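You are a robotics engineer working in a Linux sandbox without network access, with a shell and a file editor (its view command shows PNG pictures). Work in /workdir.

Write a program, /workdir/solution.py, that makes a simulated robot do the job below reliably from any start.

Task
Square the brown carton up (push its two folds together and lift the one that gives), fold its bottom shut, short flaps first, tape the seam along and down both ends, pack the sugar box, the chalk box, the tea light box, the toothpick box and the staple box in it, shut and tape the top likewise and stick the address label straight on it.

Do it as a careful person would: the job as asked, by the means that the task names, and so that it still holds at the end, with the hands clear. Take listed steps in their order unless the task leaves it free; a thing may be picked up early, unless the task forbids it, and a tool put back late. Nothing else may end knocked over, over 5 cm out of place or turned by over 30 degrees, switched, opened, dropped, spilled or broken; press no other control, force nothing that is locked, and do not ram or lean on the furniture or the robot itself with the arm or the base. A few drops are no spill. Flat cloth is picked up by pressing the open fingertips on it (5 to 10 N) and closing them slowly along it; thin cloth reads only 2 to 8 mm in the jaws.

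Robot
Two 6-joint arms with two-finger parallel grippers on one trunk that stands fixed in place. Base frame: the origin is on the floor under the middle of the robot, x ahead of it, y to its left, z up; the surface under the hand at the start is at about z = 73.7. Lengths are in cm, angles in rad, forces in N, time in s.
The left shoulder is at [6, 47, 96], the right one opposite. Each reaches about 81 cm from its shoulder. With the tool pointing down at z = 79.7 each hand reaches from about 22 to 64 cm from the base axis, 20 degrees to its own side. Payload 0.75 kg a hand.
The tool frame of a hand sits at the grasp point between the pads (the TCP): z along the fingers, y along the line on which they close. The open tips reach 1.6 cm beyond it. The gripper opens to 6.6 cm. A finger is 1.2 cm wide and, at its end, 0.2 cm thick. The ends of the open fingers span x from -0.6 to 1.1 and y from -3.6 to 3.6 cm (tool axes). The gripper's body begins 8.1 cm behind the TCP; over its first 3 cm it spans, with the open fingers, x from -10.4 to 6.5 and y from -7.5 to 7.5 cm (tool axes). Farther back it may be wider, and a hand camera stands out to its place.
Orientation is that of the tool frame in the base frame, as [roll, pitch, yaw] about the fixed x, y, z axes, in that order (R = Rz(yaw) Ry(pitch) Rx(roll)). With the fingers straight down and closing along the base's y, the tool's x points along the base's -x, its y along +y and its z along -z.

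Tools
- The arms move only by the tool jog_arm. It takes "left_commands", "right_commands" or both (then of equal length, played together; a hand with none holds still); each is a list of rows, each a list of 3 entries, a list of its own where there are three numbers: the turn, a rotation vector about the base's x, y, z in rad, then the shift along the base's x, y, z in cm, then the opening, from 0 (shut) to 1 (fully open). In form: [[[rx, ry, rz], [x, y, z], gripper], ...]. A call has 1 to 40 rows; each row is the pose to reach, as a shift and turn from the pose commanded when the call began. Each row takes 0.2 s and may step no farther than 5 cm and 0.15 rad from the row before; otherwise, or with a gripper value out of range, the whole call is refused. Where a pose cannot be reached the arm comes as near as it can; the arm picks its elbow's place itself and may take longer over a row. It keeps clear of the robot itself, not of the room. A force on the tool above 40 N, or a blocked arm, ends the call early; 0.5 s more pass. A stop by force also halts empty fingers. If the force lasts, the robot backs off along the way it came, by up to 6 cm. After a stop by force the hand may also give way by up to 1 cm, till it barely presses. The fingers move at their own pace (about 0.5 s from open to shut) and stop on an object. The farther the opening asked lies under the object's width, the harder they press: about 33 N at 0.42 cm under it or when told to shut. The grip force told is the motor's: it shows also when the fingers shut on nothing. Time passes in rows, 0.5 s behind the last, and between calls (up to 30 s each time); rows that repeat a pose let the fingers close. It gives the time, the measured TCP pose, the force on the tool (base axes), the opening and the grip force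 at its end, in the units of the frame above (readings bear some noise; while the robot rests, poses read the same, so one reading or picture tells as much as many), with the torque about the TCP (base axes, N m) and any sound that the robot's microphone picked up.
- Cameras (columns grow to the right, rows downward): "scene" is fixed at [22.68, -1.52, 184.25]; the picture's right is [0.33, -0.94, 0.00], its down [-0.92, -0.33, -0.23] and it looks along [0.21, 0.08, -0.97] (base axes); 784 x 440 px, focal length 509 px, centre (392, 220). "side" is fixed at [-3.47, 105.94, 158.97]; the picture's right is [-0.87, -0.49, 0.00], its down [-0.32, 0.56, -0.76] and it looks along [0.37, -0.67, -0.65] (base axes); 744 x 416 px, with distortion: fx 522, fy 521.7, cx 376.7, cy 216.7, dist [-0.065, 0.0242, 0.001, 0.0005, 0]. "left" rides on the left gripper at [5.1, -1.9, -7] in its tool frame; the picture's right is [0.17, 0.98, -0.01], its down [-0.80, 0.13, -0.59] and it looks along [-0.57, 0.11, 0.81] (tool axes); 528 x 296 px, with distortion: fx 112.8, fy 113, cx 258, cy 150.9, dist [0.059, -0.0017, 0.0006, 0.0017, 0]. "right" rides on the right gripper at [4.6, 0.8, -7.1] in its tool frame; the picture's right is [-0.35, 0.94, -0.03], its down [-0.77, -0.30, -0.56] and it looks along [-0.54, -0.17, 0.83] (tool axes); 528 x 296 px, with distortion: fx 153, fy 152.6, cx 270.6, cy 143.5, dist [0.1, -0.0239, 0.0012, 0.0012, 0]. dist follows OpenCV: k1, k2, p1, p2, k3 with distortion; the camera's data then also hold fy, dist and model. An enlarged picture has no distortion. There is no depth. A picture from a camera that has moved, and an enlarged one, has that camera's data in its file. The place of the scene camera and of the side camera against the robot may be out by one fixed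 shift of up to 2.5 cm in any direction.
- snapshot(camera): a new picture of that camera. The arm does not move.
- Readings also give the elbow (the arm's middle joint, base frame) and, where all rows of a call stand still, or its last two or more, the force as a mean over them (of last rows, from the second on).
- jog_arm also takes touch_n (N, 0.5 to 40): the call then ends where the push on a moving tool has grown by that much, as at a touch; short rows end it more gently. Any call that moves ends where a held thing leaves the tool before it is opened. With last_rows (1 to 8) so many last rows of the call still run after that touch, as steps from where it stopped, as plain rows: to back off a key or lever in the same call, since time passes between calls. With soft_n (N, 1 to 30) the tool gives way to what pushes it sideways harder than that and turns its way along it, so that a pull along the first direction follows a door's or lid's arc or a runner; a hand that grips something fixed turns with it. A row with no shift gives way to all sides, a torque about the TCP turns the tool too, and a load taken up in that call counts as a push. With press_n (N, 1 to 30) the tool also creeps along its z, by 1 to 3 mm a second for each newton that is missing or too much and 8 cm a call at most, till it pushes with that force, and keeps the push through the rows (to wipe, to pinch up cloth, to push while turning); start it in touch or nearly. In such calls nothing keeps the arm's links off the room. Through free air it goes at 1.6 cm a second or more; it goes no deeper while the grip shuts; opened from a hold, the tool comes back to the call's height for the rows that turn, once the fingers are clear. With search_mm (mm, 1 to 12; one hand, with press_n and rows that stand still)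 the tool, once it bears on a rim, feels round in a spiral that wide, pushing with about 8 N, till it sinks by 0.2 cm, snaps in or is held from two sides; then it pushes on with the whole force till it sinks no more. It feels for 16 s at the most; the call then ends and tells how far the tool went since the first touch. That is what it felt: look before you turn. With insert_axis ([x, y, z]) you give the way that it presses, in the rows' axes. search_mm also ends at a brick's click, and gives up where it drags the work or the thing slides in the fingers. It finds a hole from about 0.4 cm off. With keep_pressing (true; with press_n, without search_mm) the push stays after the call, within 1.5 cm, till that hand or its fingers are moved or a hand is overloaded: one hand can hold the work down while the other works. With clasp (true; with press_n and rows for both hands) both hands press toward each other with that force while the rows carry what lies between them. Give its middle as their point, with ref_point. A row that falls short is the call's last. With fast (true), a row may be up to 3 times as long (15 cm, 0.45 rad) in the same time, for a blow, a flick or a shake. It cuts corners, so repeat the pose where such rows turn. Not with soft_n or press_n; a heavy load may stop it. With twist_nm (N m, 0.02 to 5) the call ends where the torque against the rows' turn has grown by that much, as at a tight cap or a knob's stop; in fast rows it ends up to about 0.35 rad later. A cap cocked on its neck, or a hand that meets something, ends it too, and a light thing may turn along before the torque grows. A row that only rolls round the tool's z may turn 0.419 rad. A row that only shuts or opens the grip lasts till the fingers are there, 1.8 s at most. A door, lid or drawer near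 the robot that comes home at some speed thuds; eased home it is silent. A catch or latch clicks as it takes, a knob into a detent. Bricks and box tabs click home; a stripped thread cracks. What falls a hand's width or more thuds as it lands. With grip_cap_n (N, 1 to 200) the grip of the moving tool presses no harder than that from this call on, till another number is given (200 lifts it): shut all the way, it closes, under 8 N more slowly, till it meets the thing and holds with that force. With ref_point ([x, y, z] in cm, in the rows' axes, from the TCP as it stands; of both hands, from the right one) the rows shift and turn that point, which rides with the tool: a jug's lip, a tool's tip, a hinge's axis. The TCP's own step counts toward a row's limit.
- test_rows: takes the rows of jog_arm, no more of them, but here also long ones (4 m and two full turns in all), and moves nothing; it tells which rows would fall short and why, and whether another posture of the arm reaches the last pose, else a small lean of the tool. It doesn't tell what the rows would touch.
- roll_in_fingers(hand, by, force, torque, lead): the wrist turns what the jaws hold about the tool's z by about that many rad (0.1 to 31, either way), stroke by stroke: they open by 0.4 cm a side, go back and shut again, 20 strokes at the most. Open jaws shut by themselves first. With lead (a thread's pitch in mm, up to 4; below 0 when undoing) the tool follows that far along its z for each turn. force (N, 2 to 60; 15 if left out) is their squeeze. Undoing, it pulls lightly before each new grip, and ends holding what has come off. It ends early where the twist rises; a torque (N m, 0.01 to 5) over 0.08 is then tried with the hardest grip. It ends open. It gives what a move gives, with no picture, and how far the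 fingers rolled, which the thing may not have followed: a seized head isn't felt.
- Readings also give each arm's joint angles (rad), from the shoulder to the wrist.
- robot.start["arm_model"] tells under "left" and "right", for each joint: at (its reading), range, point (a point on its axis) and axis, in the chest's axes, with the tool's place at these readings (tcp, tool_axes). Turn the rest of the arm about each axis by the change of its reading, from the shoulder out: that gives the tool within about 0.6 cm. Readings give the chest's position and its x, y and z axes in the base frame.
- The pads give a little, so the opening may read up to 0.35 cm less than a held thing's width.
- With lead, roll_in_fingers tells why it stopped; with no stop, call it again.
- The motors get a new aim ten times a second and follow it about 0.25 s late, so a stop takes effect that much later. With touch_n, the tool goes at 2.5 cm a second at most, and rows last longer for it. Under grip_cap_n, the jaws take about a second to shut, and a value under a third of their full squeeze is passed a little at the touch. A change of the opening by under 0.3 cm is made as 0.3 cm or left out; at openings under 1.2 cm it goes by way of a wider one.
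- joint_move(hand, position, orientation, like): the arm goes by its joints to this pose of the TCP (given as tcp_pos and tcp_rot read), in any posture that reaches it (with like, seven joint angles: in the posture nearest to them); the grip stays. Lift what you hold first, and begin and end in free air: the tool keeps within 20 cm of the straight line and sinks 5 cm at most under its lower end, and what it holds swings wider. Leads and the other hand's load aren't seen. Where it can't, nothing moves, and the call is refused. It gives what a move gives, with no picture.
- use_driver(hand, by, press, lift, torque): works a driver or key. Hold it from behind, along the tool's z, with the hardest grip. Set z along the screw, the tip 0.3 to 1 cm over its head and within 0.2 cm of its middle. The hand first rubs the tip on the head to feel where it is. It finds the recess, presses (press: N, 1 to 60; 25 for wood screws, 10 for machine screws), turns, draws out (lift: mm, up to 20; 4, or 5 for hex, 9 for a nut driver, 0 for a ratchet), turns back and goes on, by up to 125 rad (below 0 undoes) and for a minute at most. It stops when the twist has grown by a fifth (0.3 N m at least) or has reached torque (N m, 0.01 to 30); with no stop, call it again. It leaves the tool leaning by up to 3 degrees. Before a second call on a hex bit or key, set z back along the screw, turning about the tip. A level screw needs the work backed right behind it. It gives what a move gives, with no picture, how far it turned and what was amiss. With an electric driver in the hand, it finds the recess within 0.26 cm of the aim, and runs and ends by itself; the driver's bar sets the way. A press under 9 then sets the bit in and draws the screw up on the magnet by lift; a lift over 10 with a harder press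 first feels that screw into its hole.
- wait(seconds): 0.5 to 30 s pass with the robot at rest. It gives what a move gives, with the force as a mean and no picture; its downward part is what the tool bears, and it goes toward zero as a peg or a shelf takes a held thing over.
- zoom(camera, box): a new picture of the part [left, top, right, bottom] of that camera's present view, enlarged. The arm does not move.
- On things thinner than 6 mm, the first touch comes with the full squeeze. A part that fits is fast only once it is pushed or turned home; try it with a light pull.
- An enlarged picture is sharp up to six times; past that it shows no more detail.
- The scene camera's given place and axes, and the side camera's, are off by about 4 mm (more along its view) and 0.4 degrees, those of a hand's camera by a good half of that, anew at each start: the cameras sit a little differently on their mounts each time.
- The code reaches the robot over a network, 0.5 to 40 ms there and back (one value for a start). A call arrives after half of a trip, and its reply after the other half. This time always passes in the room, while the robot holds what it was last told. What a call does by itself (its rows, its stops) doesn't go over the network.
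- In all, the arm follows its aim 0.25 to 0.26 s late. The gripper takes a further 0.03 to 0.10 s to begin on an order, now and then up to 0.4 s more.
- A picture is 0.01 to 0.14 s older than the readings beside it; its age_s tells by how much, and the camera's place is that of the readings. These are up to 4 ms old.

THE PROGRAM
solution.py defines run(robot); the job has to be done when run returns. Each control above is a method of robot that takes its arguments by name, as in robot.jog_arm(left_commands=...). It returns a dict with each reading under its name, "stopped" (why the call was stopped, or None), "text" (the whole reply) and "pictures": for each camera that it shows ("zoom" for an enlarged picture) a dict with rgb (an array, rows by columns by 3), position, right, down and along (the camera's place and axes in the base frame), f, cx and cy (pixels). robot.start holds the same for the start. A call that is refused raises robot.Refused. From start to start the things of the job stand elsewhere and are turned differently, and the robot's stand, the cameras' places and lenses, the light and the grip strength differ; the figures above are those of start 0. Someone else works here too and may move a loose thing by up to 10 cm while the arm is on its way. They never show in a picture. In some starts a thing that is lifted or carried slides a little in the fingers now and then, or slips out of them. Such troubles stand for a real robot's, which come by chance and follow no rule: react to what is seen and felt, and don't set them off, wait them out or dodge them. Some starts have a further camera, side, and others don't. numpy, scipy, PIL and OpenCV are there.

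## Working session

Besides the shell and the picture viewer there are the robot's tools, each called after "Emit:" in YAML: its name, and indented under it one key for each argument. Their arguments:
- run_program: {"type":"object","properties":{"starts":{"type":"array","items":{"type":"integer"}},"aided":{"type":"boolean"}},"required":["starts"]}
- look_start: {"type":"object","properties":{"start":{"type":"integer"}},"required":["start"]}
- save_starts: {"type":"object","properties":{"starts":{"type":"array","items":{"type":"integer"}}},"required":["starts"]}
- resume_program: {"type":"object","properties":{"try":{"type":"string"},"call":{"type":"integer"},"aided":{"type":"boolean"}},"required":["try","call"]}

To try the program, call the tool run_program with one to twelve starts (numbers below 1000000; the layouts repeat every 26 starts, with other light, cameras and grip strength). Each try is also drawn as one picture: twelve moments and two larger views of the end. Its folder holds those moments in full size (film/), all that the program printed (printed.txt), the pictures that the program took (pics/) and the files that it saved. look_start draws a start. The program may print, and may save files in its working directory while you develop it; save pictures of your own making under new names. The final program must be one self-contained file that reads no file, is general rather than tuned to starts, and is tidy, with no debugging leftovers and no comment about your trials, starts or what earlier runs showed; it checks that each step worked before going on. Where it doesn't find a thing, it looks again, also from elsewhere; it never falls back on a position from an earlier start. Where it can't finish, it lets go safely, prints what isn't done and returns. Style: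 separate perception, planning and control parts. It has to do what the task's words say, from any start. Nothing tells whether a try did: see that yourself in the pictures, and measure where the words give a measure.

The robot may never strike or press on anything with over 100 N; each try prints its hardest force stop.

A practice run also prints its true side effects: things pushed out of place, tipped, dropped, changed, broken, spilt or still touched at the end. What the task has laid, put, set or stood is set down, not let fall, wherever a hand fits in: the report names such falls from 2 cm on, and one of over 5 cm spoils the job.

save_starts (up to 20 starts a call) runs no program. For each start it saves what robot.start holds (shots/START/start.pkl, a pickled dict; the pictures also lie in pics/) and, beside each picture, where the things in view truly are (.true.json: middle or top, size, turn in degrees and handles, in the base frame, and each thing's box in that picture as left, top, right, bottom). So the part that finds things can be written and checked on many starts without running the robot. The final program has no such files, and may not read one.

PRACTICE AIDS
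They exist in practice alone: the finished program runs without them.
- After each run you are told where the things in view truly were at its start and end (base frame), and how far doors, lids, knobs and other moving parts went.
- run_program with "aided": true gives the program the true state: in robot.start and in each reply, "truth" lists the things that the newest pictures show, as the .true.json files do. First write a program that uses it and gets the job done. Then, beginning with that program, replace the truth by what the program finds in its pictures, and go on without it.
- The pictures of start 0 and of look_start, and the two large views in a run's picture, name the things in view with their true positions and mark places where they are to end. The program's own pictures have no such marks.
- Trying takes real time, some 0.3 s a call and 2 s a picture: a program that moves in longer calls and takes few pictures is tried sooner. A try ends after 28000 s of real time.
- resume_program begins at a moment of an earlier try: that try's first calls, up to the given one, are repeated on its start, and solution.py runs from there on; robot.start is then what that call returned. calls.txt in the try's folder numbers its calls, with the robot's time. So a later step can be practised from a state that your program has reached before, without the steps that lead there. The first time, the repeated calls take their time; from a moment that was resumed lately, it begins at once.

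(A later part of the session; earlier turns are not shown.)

```bash
cd /workdir && cat src/40_arms.py src/50_job.py
```

```text
class FellShort(Halt):
    """An arm could not take a commanded pose."""


class Arms:
    """Moves the hands to absolute poses, allowing for the errors, sag, friction and softness of the joints."""

    def __init__(self, robot):
        self.robot, self.reading = robot, robot.start
        self.aim, self.sent, self.drag, self.push = {}, {}, {}, {}
        self.base, self.zero, self.mount = both(lambda _: pose()), both(lambda _: np.zeros(6)), both(lambda _: pose())
        self.trim, self.gap = both(lambda _: np.zeros(6)), both(lambda _: FULL_OPENING)
        self.burden, self.contact = both(lambda _: (0.0, TIP)), both(lambda _: TIP)
        for hand in HANDS:
            self.restart(hand)

    def restart(self, hand):
        """Commands the pose that the hand has, so that rows count from a known pose again."""
        self.sent[hand] = T = raised(self.as_read(hand), 0.5)
        try:
            self.call("joint_move", hand=hand, position=T[:3, 3].tolist(), like=list(self.reading[hand + "_joint angles"]),
                      orientation=Rotation.from_matrix(T[:3, :3]).as_euler("xyz").tolist())
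        except self.robot.Refused:
            self.sent[hand] = self.as_read(hand)
        self.aim[hand] = self.pose(hand)
        self.drag[hand], self.trim[hand], self.push[hand] = np.zeros(6), np.zeros(6), np.zeros(3)

    def call(self, control, **arguments):
        self.reading = getattr(self.robot, control)(**arguments)

    def as_read(self, hand):
        return pose(self.reading[hand + "_tcp_pos"], Rotation.from_euler("xyz", self.reading[hand + "_tcp_rot"]).as_matrix())

    def joints(self, hand):
        return np.delete(self.reading[hand + "_joint angles"], 2) * MIRROR[hand] + self.zero[hand]

    def pose(self, hand):
        return self.base[hand] @ forward(hand, self.joints(hand))[0]

    def solve(self, hand, T, near):
        """The joint angles for a pose, or for the nearest one if it is a little too far."""
        own = inv(self.base[hand]) @ T
        span = apply(own, -HAND_LENGTH * Z) - SHOULDER[hand]
        q = inverse(hand, pose(-np.clip(np.linalg.norm(span) - 60.2, 0, 2) * unit(span)) @ own, near)
        if q is None:
            raise Halt(f"the {hand} hand cannot reach {T[:3, 3].round()}")
        return q

    def tip(self, hand):
        return apply(self.pose(hand), TIP)

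    def opening(self, hand):
        return self.reading[hand + "_opening"]

    def upward_force(self, hand):
        return self.reading[hand + "_force"][2]

    def camera_correction(self, hand):
        return self.pose(hand) @ self.mount[hand] @ inv(self.as_read(hand))

    def solids(self):
        return [apply(self.base[hand], solid) for hand in HANDS for solid in arm_solids(hand, self.joints(hand), self.opening(hand))]

    def commands(self, hand, path, pushes):
        """The poses to command so that the hand follows a path and pushes with the given forces."""
        poses, before = [], self.solve(hand, self.aim[hand], self.joints(hand))
        for T, push in zip(path, pushes):
            q = self.solve(hand, T, before)
            own, extra = joint_torques(hand, q, push, self.contact[hand], self.burden[hand])
            band = JOINT_DRAG + JOINT_DRAG_UNDER_LOAD * np.abs(own + extra)
            self.drag[hand] = np.clip(self.drag[hand] + 2 * (q - before), -band, band)
            sent = q - self.zero[hand] + JOINT_SAG * own + extra / JOINT_STIFFNESS + self.drag[hand] + self.trim[hand]
            sent[4] = np.copysign(max(abs(sent[4]), 0.025), sent[4])  # a wrist that is quite straight has no definite roll
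            poses.append(forward(hand, sent)[0])
            before = q
        return poses

    def follow(self, **routes):
        """Moves each of the arms through a list of postures."""
        rows = max(map(len, routes.values()))
        for hand in routes:
            self.trim[hand] = np.zeros(6)
        if self.play({hand: ([self.base[hand] @ forward(hand, route[min(row, len(route) - 1)])[0] for row in range(rows)],
                             [0 * Z] * rows) for hand, route in routes.items()}, {}):
            raise Halt("an arm was stopped on its way")

    def move(self, left=None, right=None, gap=None, push=None, speed=15.0, turn=32.0, hold=0, **options):
        """Moves the hands together through a pose or a list of poses each. True if the robot stopped the call.

        gap gives new finger openings in cm, push the forces that the fingertips build up on the way, both by hand.
        """
        gap, push = gap or {}, push or {}
        goals = {hand: [T] if isinstance(T, np.ndarray) else list(T) for hand, T in zip(HANDS, (left, right)) if T is not None}
        legs = max(map(len, goals.values()), default=1)
        for hand in (*gap, *push):
            goals.setdefault(hand, [self.aim[hand]] * legs)
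        self.gap.update(gap)
        ramp = max([np.linalg.norm(push[hand] - self.push[hand]) / 3 for hand in push], default=0) / legs
        paths = {hand: [self.aim[hand]] for hand in goals}
        for leg in range(legs):
            ends = {hand: (paths[hand][-1], goals[hand][leg]) for hand in goals}
            rows = int(np.ceil(max(1, ramp, *(travel_time(A, B, speed, turn) / 0.2 - 1e-6 for A, B in ends.values()))))
            for hand, (A, B) in ends.items():
                paths[hand] += [blend(A, B, (row + 1) / rows) for row in range(rows)]
        plans = {}
        for hand, path in paths.items():
            pushes = list(np.linspace(self.push[hand], push.get(hand, self.push[hand]), len(path)))
            plans[hand] = (path[1:] + path[-1:] * hold, pushes[1:] + pushes[-1:] * hold)
        return self.play(plans, options)

    def play(self, plans, options):
        """Sends each hand's path and pushes in as few calls as may be."""
        rows = [{hand: self.sent[hand] for hand in plans}]
        for poses in zip(*(self.commands(hand, *plan) for hand, plan in plans.items())):
            ends = {hand: (rows[-1][hand], T) for hand, T in zip(plans, poses)}
            parts = int(max(travel_time(A, B, 4.8, 8.3) for A, B in ends.values())) + 1
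            rows += [{hand: blend(A, B, (part + 1) / parts) for hand, (A, B) in ends.items()} for part in range(parts)]
        for hand, (path, pushes) in plans.items():
            self.aim[hand], self.sent[hand], self.push[hand] = path[-1], rows[-1][hand], pushes[-1]
        for done in range(0, len(rows) - 1, 40):
            origin, *batch = rows[done:done + 41]
            self.call("jog_arm", **options, **{
                hand + "_commands": [[rotvec(row[hand] @ inv(origin[hand])).tolist(), (row[hand] - origin[hand])[:3, 3].tolist(),
                                      float(np.clip(self.gap[hand] / FULL_OPENING, 0, 1))] for row in batch] for hand in plans})
            short = "out of reach" in self.reading["text"]
            if self.reading["stopped"] or short:
                for hand in plans:
                    self.restart(hand)
                if short:
                    raise FellShort("an arm fell short of its pose")
                return True
        return False

    def go(self, hand, goal=None, gap=None, push=None, **options):
        """move for one hand."""
        return self.move(**{hand: self.aim[hand] if goal is None else goal}, gap=None if gap is None else {hand: gap},
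                         push=None if push is None else {hand: np.asarray(push, float)}, **options)

    def shift(self, hand, by, **options):
        return self.go(hand, pose(by) @ self.aim[hand], **options)

    def bear(self, hand, force, deepest=2.5):
        """Lowers a hand till it bears on something with a force. False if it finds nothing so near."""
        while deepest > 0 and self.upward_force(hand) < force - 1:
            step = np.clip(0.05 * (force - self.upward_force(hand)), 0.15, 0.35)
            self.shift(hand, -step * Z)
            deepest -= step
        return deepest > 0

    def settle(self, *hands, within=0.2, tries=3):
        """Corrects the commands of hands in free air till they read what is aimed at."""
        for _ in range(tries):
            off = [hand for hand in hands if np.linalg.norm(self.tip(hand) - apply(self.aim[hand], TIP)) > within]
            if not off:
                return
            for hand in off:
                q = self.joints(hand)
                self.trim[hand] = self.trim[hand] + 0.8 * (self.solve(hand, self.aim[hand], q) - q)
            self.move(**{hand: self.aim[hand] for hand in off})


def check(condition, failure):
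    if not condition:
        raise Halt(failure)


class Job:
    """The steps of the job."""

    def __init__(self, robot):
        self.arms, self.work = Arms(robot), Workplace()
        self.sight, self.overview = Sight(robot, self.arms), None
        self.flat = self.tube = self.carton = self.gun_home = None
        self.foot = LONG_HINGE + FLAP

    def travel(self, load=(), tries=3, **paths):
        """Brings the hands through free air to the beginnings of their paths."""
        arms, blocks = self.arms, self.work.solids()
        for hand in set(HANDS) - set(paths):
            blocks = blocks + moved(arms.base[hand], arm_solids(hand, arms.joints(hand), arms.opening(hand)))
        routes = {hand: route(hand, arms.solve(hand, arms.aim[hand], arms.joints(hand)), [inv(arms.base[hand]) @ T for T in path],
                              arms.gap[hand], moved(inv(arms.base[hand]), blocks), load) for hand, path in paths.items()}
        try:
            arms.follow(**routes)
        except FellShort:
            check(tries > 1, "an arm could not get to its place")
            self.travel(load, tries - 1, **paths)

    def park(self, *hands):
        away = {hand: [parked(hand)] for hand in hands or HANDS if apart(self.arms.aim[hand], parked(hand)) > 4}
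        if away:
            self.travel(**away)

    def look_over_table(self):
        self.park()
        self.overview = self.sight.look([block((22, 78), (-72, 66), (74, 78))], 0, 0.1)
        return self.overview

    def views(self):
        yield self.overview
        yield self.look_over_table()
        for hand, y in product(HANDS, (45, 15)):
            self.travel(**{hand: [pose([38, SIDE[hand] * y, 104], DOWN)]})
            view = self.sight.from_hand(hand)
            self.park()
            yield view

    def seek(self, name, find):
        """Finds a thing in the latest overview, else in a new one, else from the hands."""
        return first((T for T in map(find, self.views()) if T is not None), f"the {name} is nowhere to be seen")

    def seek_boxes(self, names):
        work = self.work
        work.boxes = {name: self.seek(name, lambda view: find_box(view, name, work.table, work.top)) for name in names}

    def survey(self):
        """Finds all things while the carton lies flat."""
        work = self.work
        self.look_over_table()
        self.flat = self.seek("carton", lambda view: find_flat_carton(view, *((74, 3) if work.table is None else (work.table,))))
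        work.table, work.carton = self.flat[2, 3], [apply(self.flat, FLAT_CARTON)]
        work.top = find_table(self.overview, work.table)
        self.seek_boxes(BOXES)
        work.gun = self.seek("tape gun", lambda view: find_gun(view, work.table))
        work.label = self.seek("label", lambda view: find_label(view, work.table))
        work.feeder = [apply(work.label, FEEDER)]
        others = self.overview.paint([apply(T, box_corners(name) * 1.2) for name, T in work.boxes.items()] + work.feeder)
        work.sign = find_sign(self.overview, work.table, work.top > self.overview.plan(others, work.table))

    def calibrate(self):
        """Learns where the hands truly are, and where the scene camera is, from views of the flat carton."""
        arms = self.arms
        self.survey()
        for hand in HANDS:
            found = first((found for found in map(self.measure_arm, [hand] * 3) if found), f"the {hand} arm could not be measured")
            arms.zero[hand], arms.base[hand], arms.mount[hand] = found
            arms.aim[hand] = arms.pose(hand)
        middle = pose(np.mean([SHOULDER[hand] - apply(arms.base[hand], SHOULDER[hand]) for hand in HANDS], axis=0))
        self.sight.correction, self.work.table = middle, self.work.table + middle[2, 3]
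        for hand in HANDS:
            arms.base[hand], arms.aim[hand] = middle @ arms.base[hand], middle @ arms.aim[hand]
        self.survey()
        self.gun_home = self.work.gun

    def measure_arm(self, hand):
        looks, before = [], self.flat
        for T in viewpoints(hand, before[:3, 3], self.work.solids()):
            self.travel(**{hand: [T]})
            self.arms.call("wait", seconds=0.5)
            looks.append((self.arms.joints(hand), self.sight.from_hand(hand).hide([apply(self.work.gun, GUN_ROLL)], 2)))
        self.park()
        return fit_arm(hand, looks, before) if self.flat_unmoved() else None

    def flat_unmoved(self):
        now = fit_flat_carton(self.sight.look(self.work.carton), self.flat, 0.001)
        if now is not None and apart(now, self.flat) < 0.4:
            return True
        self.survey()
        return False

    def take_box(self, name, **limits):
        """Grips a box with the left hand and lifts it. Returns the tool's pose in the box's frame, or None if it didn't work."""
        arms, work = self.arms, self.work
        arms.gap["left"], hovering = FULL_OPENING, None
        for _ in range(4):
            grasp, hold = next(box_grasps(work, name, work.boxes[name], **limits), (None, None))
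            if grasp is None:
                return None
            if hovering is not None and travel_time(grasp, hovering, 1.5, 17) < 1:
                break
            self.travel(left=[backed(grasp, 6), grasp])
            arms.settle("left")
            hovering, box = grasp, find_box(self.sight.from_hand("left"), name, work.table, work.top)
            if box is None:
                return None
            work.boxes[name] = box
        stopped = arms.go("left", [backed(grasp, 4), grasp], speed=7)
        if not stopped:
            arms.go("left", gap=0, hold=4, grip_cap_n=14)
        if stopped or not self.holds_box(name):
            arms.go("left", gap=FULL_OPENING, hold=3)
            arms.go("left", backed(grasp, 6))
            return None
        arms.go("left", raised(grasp, 4.5), speed=8)
        return hold if self.holds_box(name) else None

    def holds_box(self, name):
        return abs(self.arms.opening("left") + 0.1 - BOXES[name][0][1]) < 0.45

    def set_box_aside(self, name, room):
        """Takes a box, or first draws it within reach, and sets it down on a free spot."""
        arms, work = self.arms, self.work
        if next(box_grasps(work, name, work.boxes[name]), None) is None:
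            path, arms.gap["left"] = raking(work, name), 3.0
            self.travel(left=path)
            arms.settle("left")
            arms.go("left", path[1:] + [raised(blend(path[2], path[1], 0.1), 6)], speed=6)
            return False
        hold = self.take_box(name)
        if hold is None:
            return False
        spot = free_spot(work, name, hold, room)
        self.travel(left=[raised(spot @ hold, 4.5), spot @ hold], load=[apply(inv(hold), box_corners(name))])
        if not self.holds_box(name):
            return False
        arms.go("left", raised(spot @ hold, 0.1), speed=6)
        arms.go("left", gap=FULL_OPENING, hold=2)
        arms.go("left", backed(spot @ hold, 6), grip_cap_n=200)
        work.boxes[name] = spot
        return True

    def make_room(self):
        """Moves boxes and tape gun out of the way of the hands that will open the carton."""
        arms, work = self.arms, self.work
        for _ in range(14):
            room = needed_room(self.flat)
            crowding = [name for name, T in work.boxes.items() if distance(lattice([apply(T, box_corners(name))]), room) < 0]
            crowding.sort(key=lambda name: np.linalg.norm(work.boxes[name][:3, 3] - SHOULDER["left"]))
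            if crowding:
                if not self.set_box_aside(crowding[0], room):
                    self.survey()
                continue
            path = gun_push(work, self.flat)
            if path is None:
                return
            arms.gap["right"] = 4.0
            self.travel(right=path)
            arms.go("right", path[1:] + [blend(path[2], path[1], 0.4), raised(blend(path[2], path[1], 0.4), 6)], speed=5)
            self.survey()
        raise Halt("the things round the carton could not be moved aside")

    def find_carton(self, guess, shape, spread=()):
        """Looks at the opened carton, which should be near the guess and have this shape. None if it isn't so."""
        for margin in (7, 18):
            view = self.sight.look(moved(guess, shape(*[0] * len(spread))), margin)
            found = fit_carton(view, guess, shape, spread)
            if found and apart(found[0], guess) < margin - 2:
                self.work.carton = moved(found[0], shape(*found[1]))
                return found
        return None

    def fold_tip(self, hand):
        return apply(self.arms.pose(hand), FOLD_FINGER[hand])

    def touch_folds(self, heights):
        """Sets a fingertip of each hand against its fold, at a height over the table. Returns the hands' poses."""
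        arms = self.arms
        for _ in range(3):
            self.make_room()
            starts = both(lambda hand: beside_fold(hand, clear_of_gun(self.flat, self.work.gun)))
            beside = both(lambda hand: off_fold(hand, self.flat, starts[hand]))
            arms.gap.update(FOLD_GAP)
            self.travel(**both(lambda hand: [raised(beside[hand], 7), starts[hand], on_fold(hand, self.flat, starts[hand], 90)]))
            if self.flat_unmoved():
                break
        arms.move(**both(lambda hand: raised(beside[hand], 0.6)), speed=8, hold=1)
        table = {}
        for _ in range(8):
            if len(table) < 2:
                arms.move(**{hand: raised(arms.aim[hand], -0.35) for hand in HANDS if hand not in table})
                table = {hand: self.fold_tip(hand)[2] for hand in HANDS if arms.upward_force(hand) > 7} | table
        check(len(table) == 2, "the fingertips did not find the table")
        for _ in range(10):
            low = both(lambda hand: table[hand] + heights[hand] - self.fold_tip(hand)[2])
            if max(low.values()) > 0.06:
                arms.move(**{hand: raised(arms.aim[hand], max(0.12, low[hand])) for hand in HANDS if low[hand] > 0.06}, speed=2)
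        arms.drag = both(lambda _: np.zeros(6))
        arms.move(**both(lambda hand: starts[hand] @ inv(beside[hand]) @ arms.aim[hand]), speed=2)
        return both(lambda hand: at(self.fold_tip(hand), starts[hand][:3, :3], FOLD_FINGER[hand]))

    def push_folds(self, starts, steps):
        """Pushes the folds together; each step is an angle of the carton and a force. Returns how far apart they are."""
        along, across = self.flat[:3, :2].T
        for angle, force in steps:
            self.arms.move(**both(lambda hand: on_fold(hand, self.flat, starts[hand], angle)), speed=3.5,
                           push=both(lambda hand: -SIDE[hand] * force * rot(along, -0.41 * angle) @ across))
        return np.linalg.norm(self.fold_tip("left") - self.fold_tip("right"))

    def open_carton(self):
        """Pushes the folds together and lifts the right one till the walls stand square."""
        for height in (1.0, 1.15, 0.85, 1.0, 1.25, 0.75):
            starts = self.touch_folds({"left": 0.2, "right": height})
            width = self.push_folds(starts, [(2, 5)])
            if self.push_folds(starts, [(5, 22), (12, 20), (22, 16), (30, 6), (40, 5)]) < width - 1:
                self.push_folds(starts, [(55, 4), (72, 4), (90, 3)])
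                self.flat = pose(centring(self.flat)) @ self.flat
                return
            self.push_folds(starts, [(30, 4), (15, 4), (2, 0)])
            self.arms.move(**both(lambda hand: backed(self.arms.aim[hand], 5)))
            self.survey()
        raise Halt("the carton's folds did not give")

    def square_up(self):
        """Opens the carton and leans it over so far that it springs back square."""
        self.open_carton()
        arms, flat, across = self.arms, self.flat, self.flat[:3, 1]
        arms.go("right", push=3 * across - 8 * Z)
        arms.bear("right", 10)
        top = on_upper_wall(flat)
        arms.go("left", [backed(arms.aim["left"], 6), pose(14 * across + 2.5 * Z) @ top, raised(top, 2.5), raised(top, 0.3)], push=0 * Z)
        check(arms.bear("left", 11), "the carton did not open")
        arms.move(right=backed(arms.aim["right"], 6), push={"right": 0 * Z, "left": 2 * across - 4 * Z}, speed=6)
        leaning = [pose(fold_arc(flat, angle) - fold_arc(flat, 90)) @ arms.aim["left"] for angle in range(89, 135, 9)]
        arms.go("left", leaning, push=-4 * Z, speed=5)
        arms.call("wait", seconds=8)
        arms.go("left", leaning[::-1] + [raised(leaning[0], 3)], push=0 * Z, speed=6)

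        def tube(shear):
            return moved(raised(lying(pose()), HALF_WIDTH * (cos(shear) - 1)), carton_panels(shear=shear))

        self.work.carton = moved(self.flat @ pose(8.5 * Y), tube(0))
        self.park()
        found = self.find_carton(self.flat @ pose(8.5 * Y), tube, [10])
        check(found and abs(found[1][0]) < 20, "the carton did not stay square")
        self.tube = found[0]

    def grip_flaps(self, paths):
        """Goes along the paths, shuts the fingers and checks that each hand has a flap."""
        self.arms.move(**paths, speed=7)
        self.arms.move(gap=dict.fromkeys(paths, 0), hold=4, grip_cap_n=200)
        check(all(0.08 < self.arms.opening(hand) < 0.9 for hand in paths), "a flap was missed")

    def stand_up(self):
        """Takes the lying carton by the two short flaps that face the robot and stands it on the bench place."""
        arms, bench = self.arms, place(*BENCH[:2], self.work.table + self.foot, BENCH[2])
        middle, approach, turning = pose([35, 0, self.work.table]), {}, {}
        upright = lying(middle, self.foot, 90, 0.5)
        for hand in HANDS:
            approach[hand], turning[hand] = upending(hand, self.tube, middle, self.foot)
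        arms.gap.update(both(lambda _: 6.0))
        self.travel(**both(lambda hand: approach[hand] + turning[hand]))
        self.grip_flaps(approach)
        arms.move(**turning, speed=7)
        arms.move(gap=both(lambda _: 3.5), hold=3)
        holds = both(lambda hand: flap_grip(hand, -15, 5, 1))
        self.grip_flaps(both(lambda hand: upright @ holds[hand]))
        arms.move(**both(lambda hand: [raised(blend(upright, raised(bench, 0.5), share), up) @ holds[hand]
                                       for share, up in ((0, 1.5), (0.33, 1.5), (0.66, 1.5), (1, 1.5), (1, 0.2))]), speed=8)
        arms.move(gap=both(lambda _: 3), hold=3)
        arms.move(**both(lambda hand: raised(bench @ holds[hand], 4.5)), speed=6)
        self.carton = bench
        self.see_carton((0, -8, 0, -8))

    def see_carton(self, flaps):
        """Finds the upright carton, whose upper flaps should stand at about these angles, and returns their angles."""
        found = self.find_carton(self.carton, lambda shear, *more: carton_panels(np.add(flaps, more), self.foot > LID + 1, shear), [4] + [25] * 4)
        check(found, "the carton does not stand as it should")
        self.carton = found[0]
        return np.add(flaps, found[1][1:])

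    def fold_short_flaps(self):
        """Folds both short flaps well past shut, so that they stay mostly down."""
        arms, carton = self.arms, self.carton

        def pushing(*angles, up=0.0):
            return both(lambda hand: [raised(carton @ short_flap_push(hand, angle), up) for angle in angles])

        arms.move(**pushing(-20, up=4.5), gap=both(lambda _: 0), speed=8)
        arms.move(**pushing(-20), speed=8)
        for angles in ((0, 20, 40), (60, 80, 100), (120, 135)):
            arms.move(**pushing(*angles), push=both(lambda hand: -3 * (SIDE[hand] * cos(angles[-1]) * carton[:3, 1] + sin(angles[-1]) * Z)), speed=8)
        arms.call("wait", seconds=12)
        arms.move(**pushing(120, 90), push=both(lambda _: 0 * Z), speed=8)
        arms.move(**pushing(60), speed=8)
        arms.move(**pushing(20, up=5), speed=8)
        self.see_carton((0, 70, 0, 70))

    def fold_long_flaps(self):
        """Holds the short flaps down, folds the far long flap over them, then the near one over all three."""
        arms, carton = self.arms, self.carton

        def far(*how):
            return carton @ far_flap_grip(*how)

        def near(angle, up=0.0):
            return raised(carton @ near_flap_push(angle), up)

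        arms.shift("left", 8 * carton[:3, 1], gap=5)
        self.travel(left=[far(0, 8, 4), far(0), far(40), far(80)])
        arms.move([far(0, 8, 4), far(0, 5)], [carton @ spanning(10), carton @ spanning(8)], gap={"right": FULL_OPENING})
        self.grip_flaps({"left": far(0)})
        arms.go("right", carton @ spanning(0), speed=6)
        arms.go("left", [far(15), far(30), far(45)], speed=5)
        arms.move([far(45), far(68)], [carton @ spanning(4), carton @ spanning(10)], speed=6)
        arms.go("left", far(80))
        self.work.carton = moved(carton, carton_panels((80, 90, 0, 90)))
        self.travel(right=[near(-18, 5), near(90)])
        arms.go("right", near(-18))
        for angles in ((0, 20), (40, 55), (68, 80)):
            level = 6 * cos(angles[-1]) * carton[:3, 0]
            arms.move(right=[near(angle) for angle in angles], push={"right": level - 6 * sin(angles[-1]) * Z, "left": -level}, speed=5)
        arms.move(gap={"left": 1.5}, push={"right": -9 * Z, "left": 0 * Z}, hold=2)
        arms.go("left", far(78, 6), speed=5)
        arms.go("right", [near(85), near(90, -0.4)], speed=3, push=-18 * Z)
        arms.go("left", pose(8 * Z + 4 * carton[:3, 0]) @ far(40, 10))
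        arms.call("wait", seconds=12)
        arms.go("right", [near(90, 3), near(90, 9)], speed=5, push=0 * Z)
        self.work.carton = moved(carton, carton_panels((50, 85, 50, 85)))
        self.park()
        self.see_carton((50, 85, 50, 85))

    def holds_gun(self):
        return 1.6 < self.arms.opening("right") < 2.6

    def take_gun(self):
        """Grips the tape gun's handle and lets the gun swing in the fingers till it hangs across them."""
        arms, work = self.arms, self.work
        path = gun_lift(work.gun)
        check(path, "the tape gun is out of reach")
        arms.gap["right"] = 4.8
        self.travel(right=[backed(path[0], 8), *path])
        arms.settle("right")
        arms.go("right", path[0], speed=6)
        arms.go("right", gap=0, hold=4, grip_cap_n=15)
        check(self.holds_gun(), "the tape gun's handle was missed")
        self.hold_gun(gun_grip(TAPING_ANGLE))
        work.gun = None
        arms.go("right", path[1:], speed=8)
        self.travel(right=[aloft(25, 20)])
        self.travel(right=[aloft(25, 90), aloft(25, 140)])
        arms.go("right", aloft(25, TAPING_ANGLE + 22), hold=3)
        arms.go("right", hold=2, grip_cap_n=200)

    def hold_gun(self, grip):
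        """Notes the tool's pose in the frame of the gun that it holds."""
        self.gun_hold = grip
        self.arms.burden["right"], self.arms.contact["right"] = (GUN_WEIGHT, apply(inv(grip), GUN_BALANCE)), apply(inv(grip), ROLLER)
```

```bash
cd /workdir && cat src/20_sight.py
```

```text
HUES = {"red": (-14, 14), "orange": (17, 36), "yellow": (35, 60), "green": (85, 160), "blue": (200, 240)}


def ramp(values, low, high):
    return np.clip((values - low) / (high - low), 0, 1).astype(np.float32)


class Camera:
    def __init__(self, picture, correction):
        self.position = apply(correction, picture["position"])
        self.axes = np.array([picture["right"], picture["down"], picture["along"]]) @ correction[:3, :3].T
        self.focal, self.centre = picture["f"], np.array([picture["cx"], picture["cy"]]) - 0.5

    def project(self, points):
        seen = (np.asarray(points) - self.position) @ self.axes.T
        return self.centre + self.focal * seen[..., :2] / np.maximum(seen[..., 2:], 1)

    def on_level(self, pixels, z):
        """The points at a height that show at these pixels."""
        rays = (np.asarray(pixels) - self.centre) / self.focal @ self.axes[:2] + self.axes[2]
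        return self.position + rays * (z - self.position[2]) / rays[..., 2:]


class View(Camera):
    """A picture with its camera, each pixel graded by how much it looks like each colour of the workplace."""

    def __init__(self, picture, correction=pose(), grey=None):
        super().__init__(picture, correction)
        self.rgb = cv2.GaussianBlur(picture["rgb"].astype(np.float32), (0, 0), 0.7)
        self.shape = self.rgb.shape[:2]
        self.open = picture["rgb"].any(axis=2).astype(np.float32)
        self.grey = self.table_grey() if grey is None else grey
        hue, depth, light = cv2.split(cv2.cvtColor(self.rgb / self.grey, cv2.COLOR_RGB2HSV))

        def tint(low, high, least, strength=depth):
            return ramp(np.abs(wrap(hue - (low + high) / 2)), (high - low) / 2 + 3, (high - low) / 2 - 1) \
                * ramp(strength, least - 0.06, least + 0.06) * ramp(light, 0.2, 0.35)

        pale, under_glare = ramp(depth, 0.29, 0.19), depth * np.maximum(light, 1)
        self.light = light
        self.tinge = {name: tint(*span, 0.22, under_glare) for name, span in HUES.items()}
        self.colour = {"red": tint(*HUES["red"], 0.35, under_glare), "amber": tint(17, 58, 0.54), "brown": tint(19, 44, 0.25, under_glare),
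                       "white": pale * ramp(light, 1.2, 1.45), "dark": ramp(depth, 0.35, 0.25) * ramp(light, 0.75, 0.6),
                       "table": pale * ramp(light, 0.6, 0.78) * ramp(light, 1.45, 1.2)}

    def table_grey(self):
        """The colour of the table top, which fills most of the space in front of the robot."""
        points = np.array([[x, y, 74.0] for x in range(28, 70) for y in range(-55, 55)])
        points = points[(points - self.position) @ self.axes[2] > 1]
        points = points[np.linalg.norm(points - self.position, axis=1) < 15 + 2 * (self.position[2] - 74)]
        columns, rows = self.project(points).round().astype(int).T
        shown = (columns >= 0) & (columns < self.shape[1]) & (rows >= 0) & (rows < self.shape[0])
        pixels = self.rgb[rows[shown], columns[shown]] if shown.sum() > 30 else self.rgb.reshape(-1, 3)
        depth = np.ptp(pixels, axis=1) / (pixels.max(axis=1) + 1)
        pixels = pixels[depth <= max(0.25, np.percentile(depth, 10))] + 0.5
        light = pixels.mean(axis=1)
        grey = np.median(pixels[(light >= np.percentile(light, 40)) & (light <= np.percentile(light, 80))], axis=0)
        for _ in range(2):
            off = np.maximum(np.ptp(pixels / grey, axis=1) / 0.2, np.abs((pixels / grey).mean(axis=1) - 1) / 0.3)
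            grey = np.median(pixels[off <= max(1, off.min())], axis=0)
        return grey

    def paint(self, solids):
        """The pixels that convex solids cover."""
        mask = np.zeros(self.shape, np.uint8)
        for solid in solids:
            cv2.fillConvexPoly(mask, cv2.convexHull(np.round(self.project(solid) * 16).astype(np.int32)), 1, shift=4)
        return mask

    def hide(self, solids, margin=0.7):
        """Marks what lies behind these solids as unseen."""
        self.open = self.open * (1 - self.paint([(solid[:, None] + block(*[margin] * 3)).reshape(-1, 3) for solid in solids]))
        return self

    def share(self, grades, solids):
        return cv2.mean(grades, self.paint(solids))[0]

    def total(self, grades, solids):
        mask = self.paint(solids)
        return cv2.mean(grades, mask)[0] * cv2.countNonZero(mask)

    def plan(self, grades, z):
        """The grades as seen straight from above, on the cells of the table plan."""
        pixels = self.project(np.dstack([PLAN, np.full(PLAN.shape[:2], z)])).astype(np.float32)
        return cv2.remap(grades, pixels[..., 0], pixels[..., 1], cv2.INTER_LINEAR)


CELL = 0.25
PLAN = np.dstack(np.meshgrid(np.arange(10, 90, CELL), np.arange(-80, 80, CELL)))


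def outline_mask(solids, origin=PLAN[0, 0], shape=PLAN.shape[:2]):
    """The cells of a plan that convex solids cover."""
    mask = np.zeros(shape, np.uint8)
    for solid in solids:
        cv2.fillConvexPoly(mask, cv2.convexHull(np.round((solid[:, :2] - origin) / CELL * 16).astype(np.int32)), 1, shift=4)
    return mask


def stencil(solids, yaw):
    """The turned outline of solids round the middle cell of a small plan."""
    cells = int(np.linalg.norm(np.vstack(solids)[:, :2], axis=1).max() / CELL) + 2
    turned = [solid @ rz(np.radians(yaw)).T for solid in solids]
    return outline_mask(turned, -cells * CELL, (2 * cells + 1,) * 2).astype(np.float32)


def coverage(plan, solids, yaw):
    """For each cell, the mean of a plan under the solids if they stood there."""
    kernel = stencil(solids, yaw)
    return cv2.filter2D(plan, -1, kernel / kernel.sum(), borderType=cv2.BORDER_CONSTANT)


def search(parts, yaws):
    """The match, place and yaw at which all parts of a thing, each a plan of its colour and solids, match best."""
    found = []
    for yaw in yaws:
        match = np.prod([np.maximum(coverage(plan, solids, yaw), 0) for plan, solids in parts], axis=0)
        cell = np.unravel_index(match.argmax(), match.shape)
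        found.append((match[cell] ** (1 / len(parts)), *PLAN[cell], yaw))
    return max(found)


def climb(score, start, steps, rounds=2):
    """The numbers near the start that give the highest score."""
    best, steps = np.array(start, float), np.array(steps, float)
    for lap in range(rounds):
        simplex = np.vstack([np.zeros(len(best)), np.eye(len(best)) * (-0.5) ** lap])
        best = best + steps * optimize.minimize(lambda u: -score(*(best + u * steps)), simplex[0], method="Nelder-Mead",
                                                options={"initial_simplex": simplex, "xatol": 0.03, "fatol": np.inf}).x
    return best


def trace(view, own, other, solids, reach):
    """Finds the edge between two grades along the outline of solids, within so many cm.

    Returns a function that tells, for the same solids placed elsewhere, by how many cm their outline misses it.
    """
    corners, first, samples, normals = np.vstack(solids), 0, [], []
    pixels, mask, each = view.project(corners), view.paint(solids), np.eye(len(corners))
    for solid in solids:
        hull = first + cv2.convexHull(view.project(solid).astype(np.float32), returnPoints=False)[:, 0]
        for a, b in zip(hull, np.roll(hull, -1)):
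            count = int(np.linalg.norm(corners[b] - corners[a]) / 0.5 + 0.5)
            samples += [each[a] + (each[b] - each[a]) * (i + 0.5) / count for i in range(count)]
            normals += [unit((pixels[b] - pixels[a])[::-1] * [1, -1])] * count
        first += len(solid)
    samples, normals, steps = np.array(samples), np.array(normals), np.linspace(-1.3, 1.3, 53)
    points, scale = view.project(samples @ corners), view.focal / np.maximum((samples @ corners - view.position) @ view.axes[2], 1)
    span = np.maximum(reach * scale, 5)

    def read(grades, offsets):
        where = (points[:, None] + offsets[..., None] * normals[:, None]).astype(np.float32)
        return cv2.remap(grades, where[..., 0], where[..., 1], cv2.INTER_LINEAR)

    inside, outside = (read(grades, span[:, None] * steps) * read(view.open, span[:, None] * steps) for grades in (own, other))
    step = ndimage.uniform_filter1d(inside, 6)[:, 3:-9] * ndimage.uniform_filter1d(outside, 6)[:, 10:-2]
    best = (step * (1 - 0.3 * np.abs(steps[6:-6]))).argmax(axis=1)
    sure = (step.max(axis=1) > 0.3) & (read(mask, np.full((len(points), 1), 1.6))[:, 0] == 0)
    edge = points + (span * steps[6:-6][best])[:, None] * normals
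    return lambda placed: (np.sum((view.project(samples @ np.vstack(placed)) - edge) * normals, axis=1) / scale)[sure]


def align(sightings, spread, reaches=(2.0, 1.0, 0.5)):
    """The numbers, each likely within its spread, for which outlines best follow the edges in the pictures.

    Each sighting is a view, the grades of a thing and of its background, and a function from the numbers to solids.
    Also returns how many cm of outline agree.
    """
    numbers, spread = np.zeros(len(spread)), np.asarray(spread, float)
    for reach in reaches:
        traces = [(trace(view, own, other, model(*numbers), reach), model) for view, own, other, model in sightings]

        def misses(trial):
            return np.concatenate([miss(model(*trial)) for miss, model in traces])

        def costs(trial):
            miss = misses(trial) / (0.3 * reach)
            return np.concatenate([np.sign(miss) * np.sqrt(np.log1p(miss ** 2)), 2 * trial / spread])

        numbers = optimize.least_squares(costs, numbers, x_scale=spread, xtol=1e-3, ftol=1e-4).x
    return numbers, 0.5 * np.sum(np.abs(misses(numbers)) < 0.25)


def rim(x, y, width):
    """Four strips along the inside of a rectangle's edge."""
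    return [block((s * x, s * (x - width)), y, 0) for s in (1, -1)] + [block(x, (s * y, s * (y - width)), 0) for s in (1, -1)]


def find_box(view, name, table, top):
    """The pose of a box on the part of the plan marked in top: a white panel in a frame of the box's colour."""
    (length, width, height), colour = BOXES[name]
    own, white = (view.plan(grades, table + height) * top for grades in (view.tinge[colour], view.colour["white"]))
    match, x, y, yaw = search([(own, rim(length / 2, width / 2, 0.5)), (white, [block(length / 2 - 0.8, width / 2 - 0.8, 0)]),
                               (1 - np.maximum(own, white), rim(length / 2 + 2, width / 2 + 2, 1))], range(0, 180, 10))
    return fit_box(view, name, place(x, y, table + height / 2, yaw)) if match > 0.42 else None


def fit_box(view, name, guess):
    own = view.tinge[BOXES[name][1]]
    grades, corners = 2 * own + 1.5 * view.colour["white"] + view.colour["dark"] - 1, box_corners(name)

    def T(x, y, yaw):
        return pose(guess[:3, 3] + [x, y, 0], rz(np.radians(yaw)) @ guess[:3, :3])

    found = T(*climb(lambda *p: view.total(grades, [apply(T(*p), corners)]), [0, 0, 0], [0.6, 0.6, 6]))
    return found if view.share(own, [apply(found, corners)]) > 0.08 and view.share(grades, [apply(found, corners)]) > 0.2 else None


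def find_flat_carton(view, table, depth=0.001):
    plan = view.plan(view.colour["brown"] * (1 - view.colour["amber"]) * ramp(view.light, 0.6, 0.8), table + 1)
    match, x, y, yaw = search([(plan, [FLAT_CARTON]), (1 - plan, rim(15, 20.5, 2))], range(-90, 90, 5))
    return fit_flat_carton(view, place(x, y, table, yaw), depth) if match > 0.7 else None


def card_sighting(view, model):
    return view, view.colour["brown"], (1 - view.colour["brown"]) * ramp(view.light, 0.45, 0.65), model


def fit_flat_carton(view, guess, depth):
    """The flat carton's pose. Its size in the picture may tell its distance to be off by about depth."""
    ray = unit(guess[:3, 3] - view.position)

    def T(x, y, yaw, farther):
        return pose(farther * ray) @ guess @ place(x, y, 0, yaw)

    found, agreed = align([card_sighting(view, lambda *p: moved(T(*p), FLAT_LAYERS))], [3, 3, 8, depth])
    return T(*found) if agreed > 50 else None


def fit_carton(view, guess, shape, spread=()):
    """The pose of the opened carton near a guess, and the further numbers that its shape takes. None if it isn't there."""
    rest, grades = [0] * len(spread), (2 * view.colour["brown"] - view.colour["amber"] - 1) * view.open
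    solids = shape(*rest)
    x, y, yaw = climb(lambda x, y, yaw: view.total(grades, moved(guess @ place(x, y, 0, yaw), solids)), [0, 0, 0], [3, 3, 8], 1)
    guess = guess @ place(x, y, 0, yaw)
    sighting = card_sighting(view, lambda x, y, yaw, *more: moved(guess @ place(x, y, 0, yaw), shape(*more)))
    (x, y, yaw, *more), agreed = align([sighting], [2, 2, 6, *spread])
    found = guess @ place(x, y, 0, yaw)
    return (found, more) if agreed > 25 and view.total(grades - 0.6 * view.open, moved(found, shape(*more))) > 0 else None


def fit_arm(hand, looks, flat):
    """The errors of an arm's joint zeros, base and camera mount, from its postures and views of the flat carton."""
    def errors(*p):
        return np.radians(p[:6]), pose(SHOULDER[hand]) @ nudged(*p[6:12]) @ pose(-SHOULDER[hand]), nudged(*p[12:])

    def model(q):
        def solids(*p):
            zero, base, mount = errors(*p)
            return moved(forward(hand, q)[0] @ inv(base @ forward(hand, q + zero)[0] @ mount) @ flat, FLAT_LAYERS)
        return solids

    spread = [1.5, 1.5, 1.5, 4, 2, 4] + [2] * 3 + [0.5] * 3 + [0.2] * 3 + [0.3] * 3
    found, agreed = align([card_sighting(view, model(q)) for q, view in looks], spread, (5, 3, 1.5, 0.7, 0.5))
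    return errors(*found) if agreed > 45 * len(looks) else None


def find_gun(view, table):
    red, amber = (view.plan(view.colour[kind], table + 5) for kind in ("red", "amber"))
    match, x, y, yaw = search([(red, [GUN_HANDLE]), (red, [GUN_HUB]), (np.maximum(red, amber), [GUN_ROLL])], range(-180, 180, 6))
    return fit_lying_gun(view, place(x, y, table + GUN_HEIGHT, yaw)) if match > 0.6 else None


def gun_match(view):
    """A function that tells how well the picture shows the tape gun at a pose."""
    red = 2 * view.colour["red"] + view.colour["dark"] - 1
    roll = red + 2 * view.colour["amber"]
    return lambda T: 2 * view.total(red, [apply(T, GUN_HANDLE)]) + view.total(roll, [apply(T, GUN_ROLL)])


def fit_lying_gun(view, guess):
    match, middle = gun_match(view), pose([9, 0, 0])

    def T(x, y, yaw):
        return guess @ middle @ place(x, y, 0, yaw) @ inv(middle)

    found = T(*climb(lambda *p: match(T(*p)), [0, 0, 0], [0.6, 0.6, 4]))
    return found if view.share(view.colour["red"], moved(found, [GUN_HANDLE, GUN_HUB])) > 0.6 else None


def fit_held_gun(view, tool, hold):
    """The tool's pose in the frame of the gun, which may have swung and slid in the fingers. None if it isn't seen."""
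    red = (2 * view.colour["red"] - 0.7) * view.open
    tape = red + (2 * view.colour["amber"] + 0.3 * view.colour["brown"]) * view.open
    per_cm = view.focal / np.linalg.norm(tool[:3, 3] - view.position)

    def held(swing, twist, along, deeper):
        return pose(hold[:3, 3] + [along, 0, 0.3 * deeper], rot(Y, 12 * swing) @ rot(Z, 2 * twist) @ hold[:3, :3])

    def match(*slip):
        gun = tool @ inv(held(*slip))
        plated = apply(inv(gun), view.position)[2] < 0
        shown = 1 - plated * view.paint([apply(gun, GUN_PLATE)])
        return (view.total(red, [apply(gun, GUN_HANDLE)]) + view.total(tape * shown, moved(gun, [GUN_ROLL, GUN_ROLLER]))) / per_cm ** 2

    start = max(([swing, 0, 0, 0] for swing in np.arange(-3, 2.1, 0.5)), key=lambda slip: match(*slip))
    slip = climb(lambda *slip: match(*slip) - 0.5 * np.dot(slip, slip), start, [0.3, 0.5, 0.5, 0.5])
    return held(*slip) if match(*slip) > 20 else None


def find_label(view, table):
    white, dark = (view.plan(view.colour[kind], table + LABEL_HEIGHT) for kind in ("white", "dark"))
    beside = [block((-2, 7), (4.3 * s, 5.8 * s), 0) for s in (1, -1)] + [block((6.2, 7.3), 5, 0)]
    match, x, y, yaw = search([(white, [LABEL]), (dark, beside)], range(-84, 90, 6))
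    return fit_label(view, place(x, y, table + LABEL_HEIGHT, yaw)) if match > 0.55 else None


def fit_label(view, guess):
    grades = 2 * view.colour["white"] - 0.7
    return guess @ place(*np.insert(climb(lambda x, y, yaw: view.total(grades, [apply(guess @ place(x, y, 0, yaw), LABEL)]),
                                          [0, 0, 0], [0.6, 0.6, 4]), 2, 0))


def largest_patch(mask):
    parts = ndimage.label(cv2.morphologyEx(mask.astype(np.uint8), cv2.MORPH_OPEN, np.ones((7, 7))))[0]
    return PLAN[parts == np.bincount(parts[parts > 0], minlength=2)[1:].argmax() + 1]


def find_table(view, table):
    """The cells of the plan that lie on the table top."""
    return outline_mask([largest_patch((view.plan(view.colour["table"] * (view.light > 0.75), table) > 0.5) & (PLAN[..., 0] > 18))])


def find_sign(view, table, top):
    """A block over the instruction sign, if one stands at the back of the table."""
    white = ndimage.binary_fill_holes(view.plan(view.colour["white"], table) * top * (PLAN[..., 0] > 55) > 0.3)
    cells = largest_patch(white).astype(np.float32)
    if len(cells) * CELL ** 2 < 80:
        return []
    yaw = wrap(cv2.minAreaRect(cells)[2], 90)
    back, along = (cells @ rz(np.radians(yaw))[:2, :2]).T
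    foot = along[back < back.min() + 3]
    return [apply(place(0, 0, table, yaw) @ pose(back.min() * X, rot(Y, 22)), block((0, 8), (foot.min(), foot.max()), (0, 26)))]


class Sight:
    """Takes the pictures."""

    def __init__(self, robot, arms):
        self.robot, self.arms, self.picture, self.correction = robot, arms, robot.start["pictures"]["scene"], pose()
        self.grey = View(self.picture).grey
        self.frames = both(lambda hand: [0, 0, *robot.start["pictures"][hand]["rgb"].shape[1::-1]])

    def from_hand(self, hand):
        return View(self.robot.zoom(camera=hand, box=self.frames[hand])["pictures"]["zoom"], self.arms.camera_correction(hand))

    def look(self, points, margin=5.0, detail=0.12):
        """A scene view of the points and a margin, with so many cm to a pixel at most, pieced together if need be."""
        camera, size = Camera(self.picture, self.correction), np.array(self.picture["rgb"].shape[1::-1])
        points = np.vstack(points)
        per_cm, pixels = camera.focal / np.linalg.norm(points.mean(axis=0) - camera.position), camera.project(points)
        low = np.clip(pixels.min(axis=0) - margin * per_cm, 0, size - 20)
        high = np.clip(pixels.max(axis=0) + margin * per_cm, low + 20, size)
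        scale = np.clip(max(1 / (per_cm * detail), np.min(size / (high - low + 5))), 1, 6)
        tile, extent = np.round(size / scale), tuple(np.ceil((high - low) * scale).astype(int).tolist())
        centre = (camera.centre + 0.5 - low) * scale
        whole = dict(self.picture, rgb=np.zeros((*extent[::-1], 3), np.uint8), f=camera.focal * scale, cx=centre[0], cy=centre[1])
        counts = np.ceil((high - low) / (tile - 3)).astype(int)
        for index in np.ndindex(*counts):
            corner = np.clip(np.round(low + (high - low) * (np.array(index) + 0.5) / counts - tile / 2), 0, size - tile)
            part = self.robot.zoom(camera="scene", box=[int(edge) for edge in (*corner, *(corner + tile))])["pictures"]["zoom"]
            k = whole["f"] / part["f"]
            onto = [[k, 0, whole["cx"] - 0.5 - k * (part["cx"] - 0.5)], [0, k, whole["cy"] - 0.5 - k * (part["cy"] - 0.5)]]
            cv2.warpAffine(np.ascontiguousarray(part["rgb"]), np.array(onto), extent, whole["rgb"], borderMode=cv2.BORDER_TRANSPARENT)
        return View(whole, self.correction, self.grey).hide(self.arms.solids())
```

```bash
cd /workdir && cat dev/b.sh; cat exp/m3.py; cat exp/m2.py; ls exp dev | tr '\n' ' '; cat dev/spy.py 2>/dev/null | head -120; cat dev/g.sh
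```

```text
#!/bin/bash
# b.sh mainfile : build dev solution from src + spy
cd /workdir; cat src/*.py exp/spy.py "$@" > solution.py; python3 -m py_compile solution.py
def main(robot):
    j=begin(robot,('081',174)); A=j.arms
    j.take_gun(); log(gunlog(),A.reading['right_finger_force']); ck('gun')
    for i,p in enumerate(((-18,16,0),(-16,4,-68),(-14,16,10),(-14,18,85))):
        A.go('right',[j.carton@rolling(-18,16,p[2]/2)@j.gun_hold,j.carton@rolling(*p)@j.gun_hold],hold=2)
        G=A.pose('right')@inv(j.gun_hold); v=j.sight.look(moved(G,GUN_BLOCKS)); T=true_gun(); log(p,gunlog()); pickle.dump(T,open('G%04d.pkl'%SPY.n,'wb'))
        S=moved(G if T is None else T,[GUN_HANDLE,GUN_ROLL,GUN_ROLLER]); keep(v,'s',S); keep(j.sight.from_hand('right'),'h',S[:1])
def main(robot):
    j=begin(robot); A=j.arms
    j.calibrate(); log('cal',*[np.degrees(A.zero[h]) for h in HANDS],j.sight.correction[:3,3],'box err',np.mean([SPY.truth[n]['centre']-T[:3,3] for n,T in j.work.boxes.items() if n in SPY.truth],0)); ck('cal')
    j.make_room(); ck('room')
    j.square_up(); ck('square')
    j.stand_up(); ck('stood')
    j.fold_short_flaps(); ck('short')
    j.fold_long_flaps(); ck('long')
dev: b.sh calls.py dry.py dry2.py dry_more.py env.py fitf.py fith.py fitj.py fitk.py g.sh geo.py grid.py l.sh layouts.py mont.py ov.py t.sh top.py v.py work.py x.sh  exp: e1.py e10.py e11.py e12.py e13.py e14.py e15.py e16.py e17.py e18.py e19.py e2.py e20.py e21.py e22.py e23.py e24.py e25.py e26.py e27.py e28.py e29.py e3.py e30.py e31.py e4.py e5.py e6.py e7.py e8.py e9.py fold.py gun.py lib0.py lib1.py m1.py m2.py m3.py spy.py sq.py turn.py #!/bin/bash
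# g.sh [-a] [from [to]] : logs of the last run(s), -a with the calls
cd /workdir; n=${R:-$(ls runs | tail -1 | cut -c1-3)}; a=0; [ "$1" = -a ] && { a=1; shift; }
for d in runs/$n*; do echo $d; awk -v a=$a -v f=${1:-0} -v t=${2:-99999} '/^#/{n=substr($1,2)+0; if(!a) next} n>=f&&n<=t' $d/log.txt | sed -E 's/\[ +/[/g; s/ +\]/]/g; s/\. / /g; s/\.\]/]/g; s/  +/ /g' | cut -c1-${W:-230}; done
```

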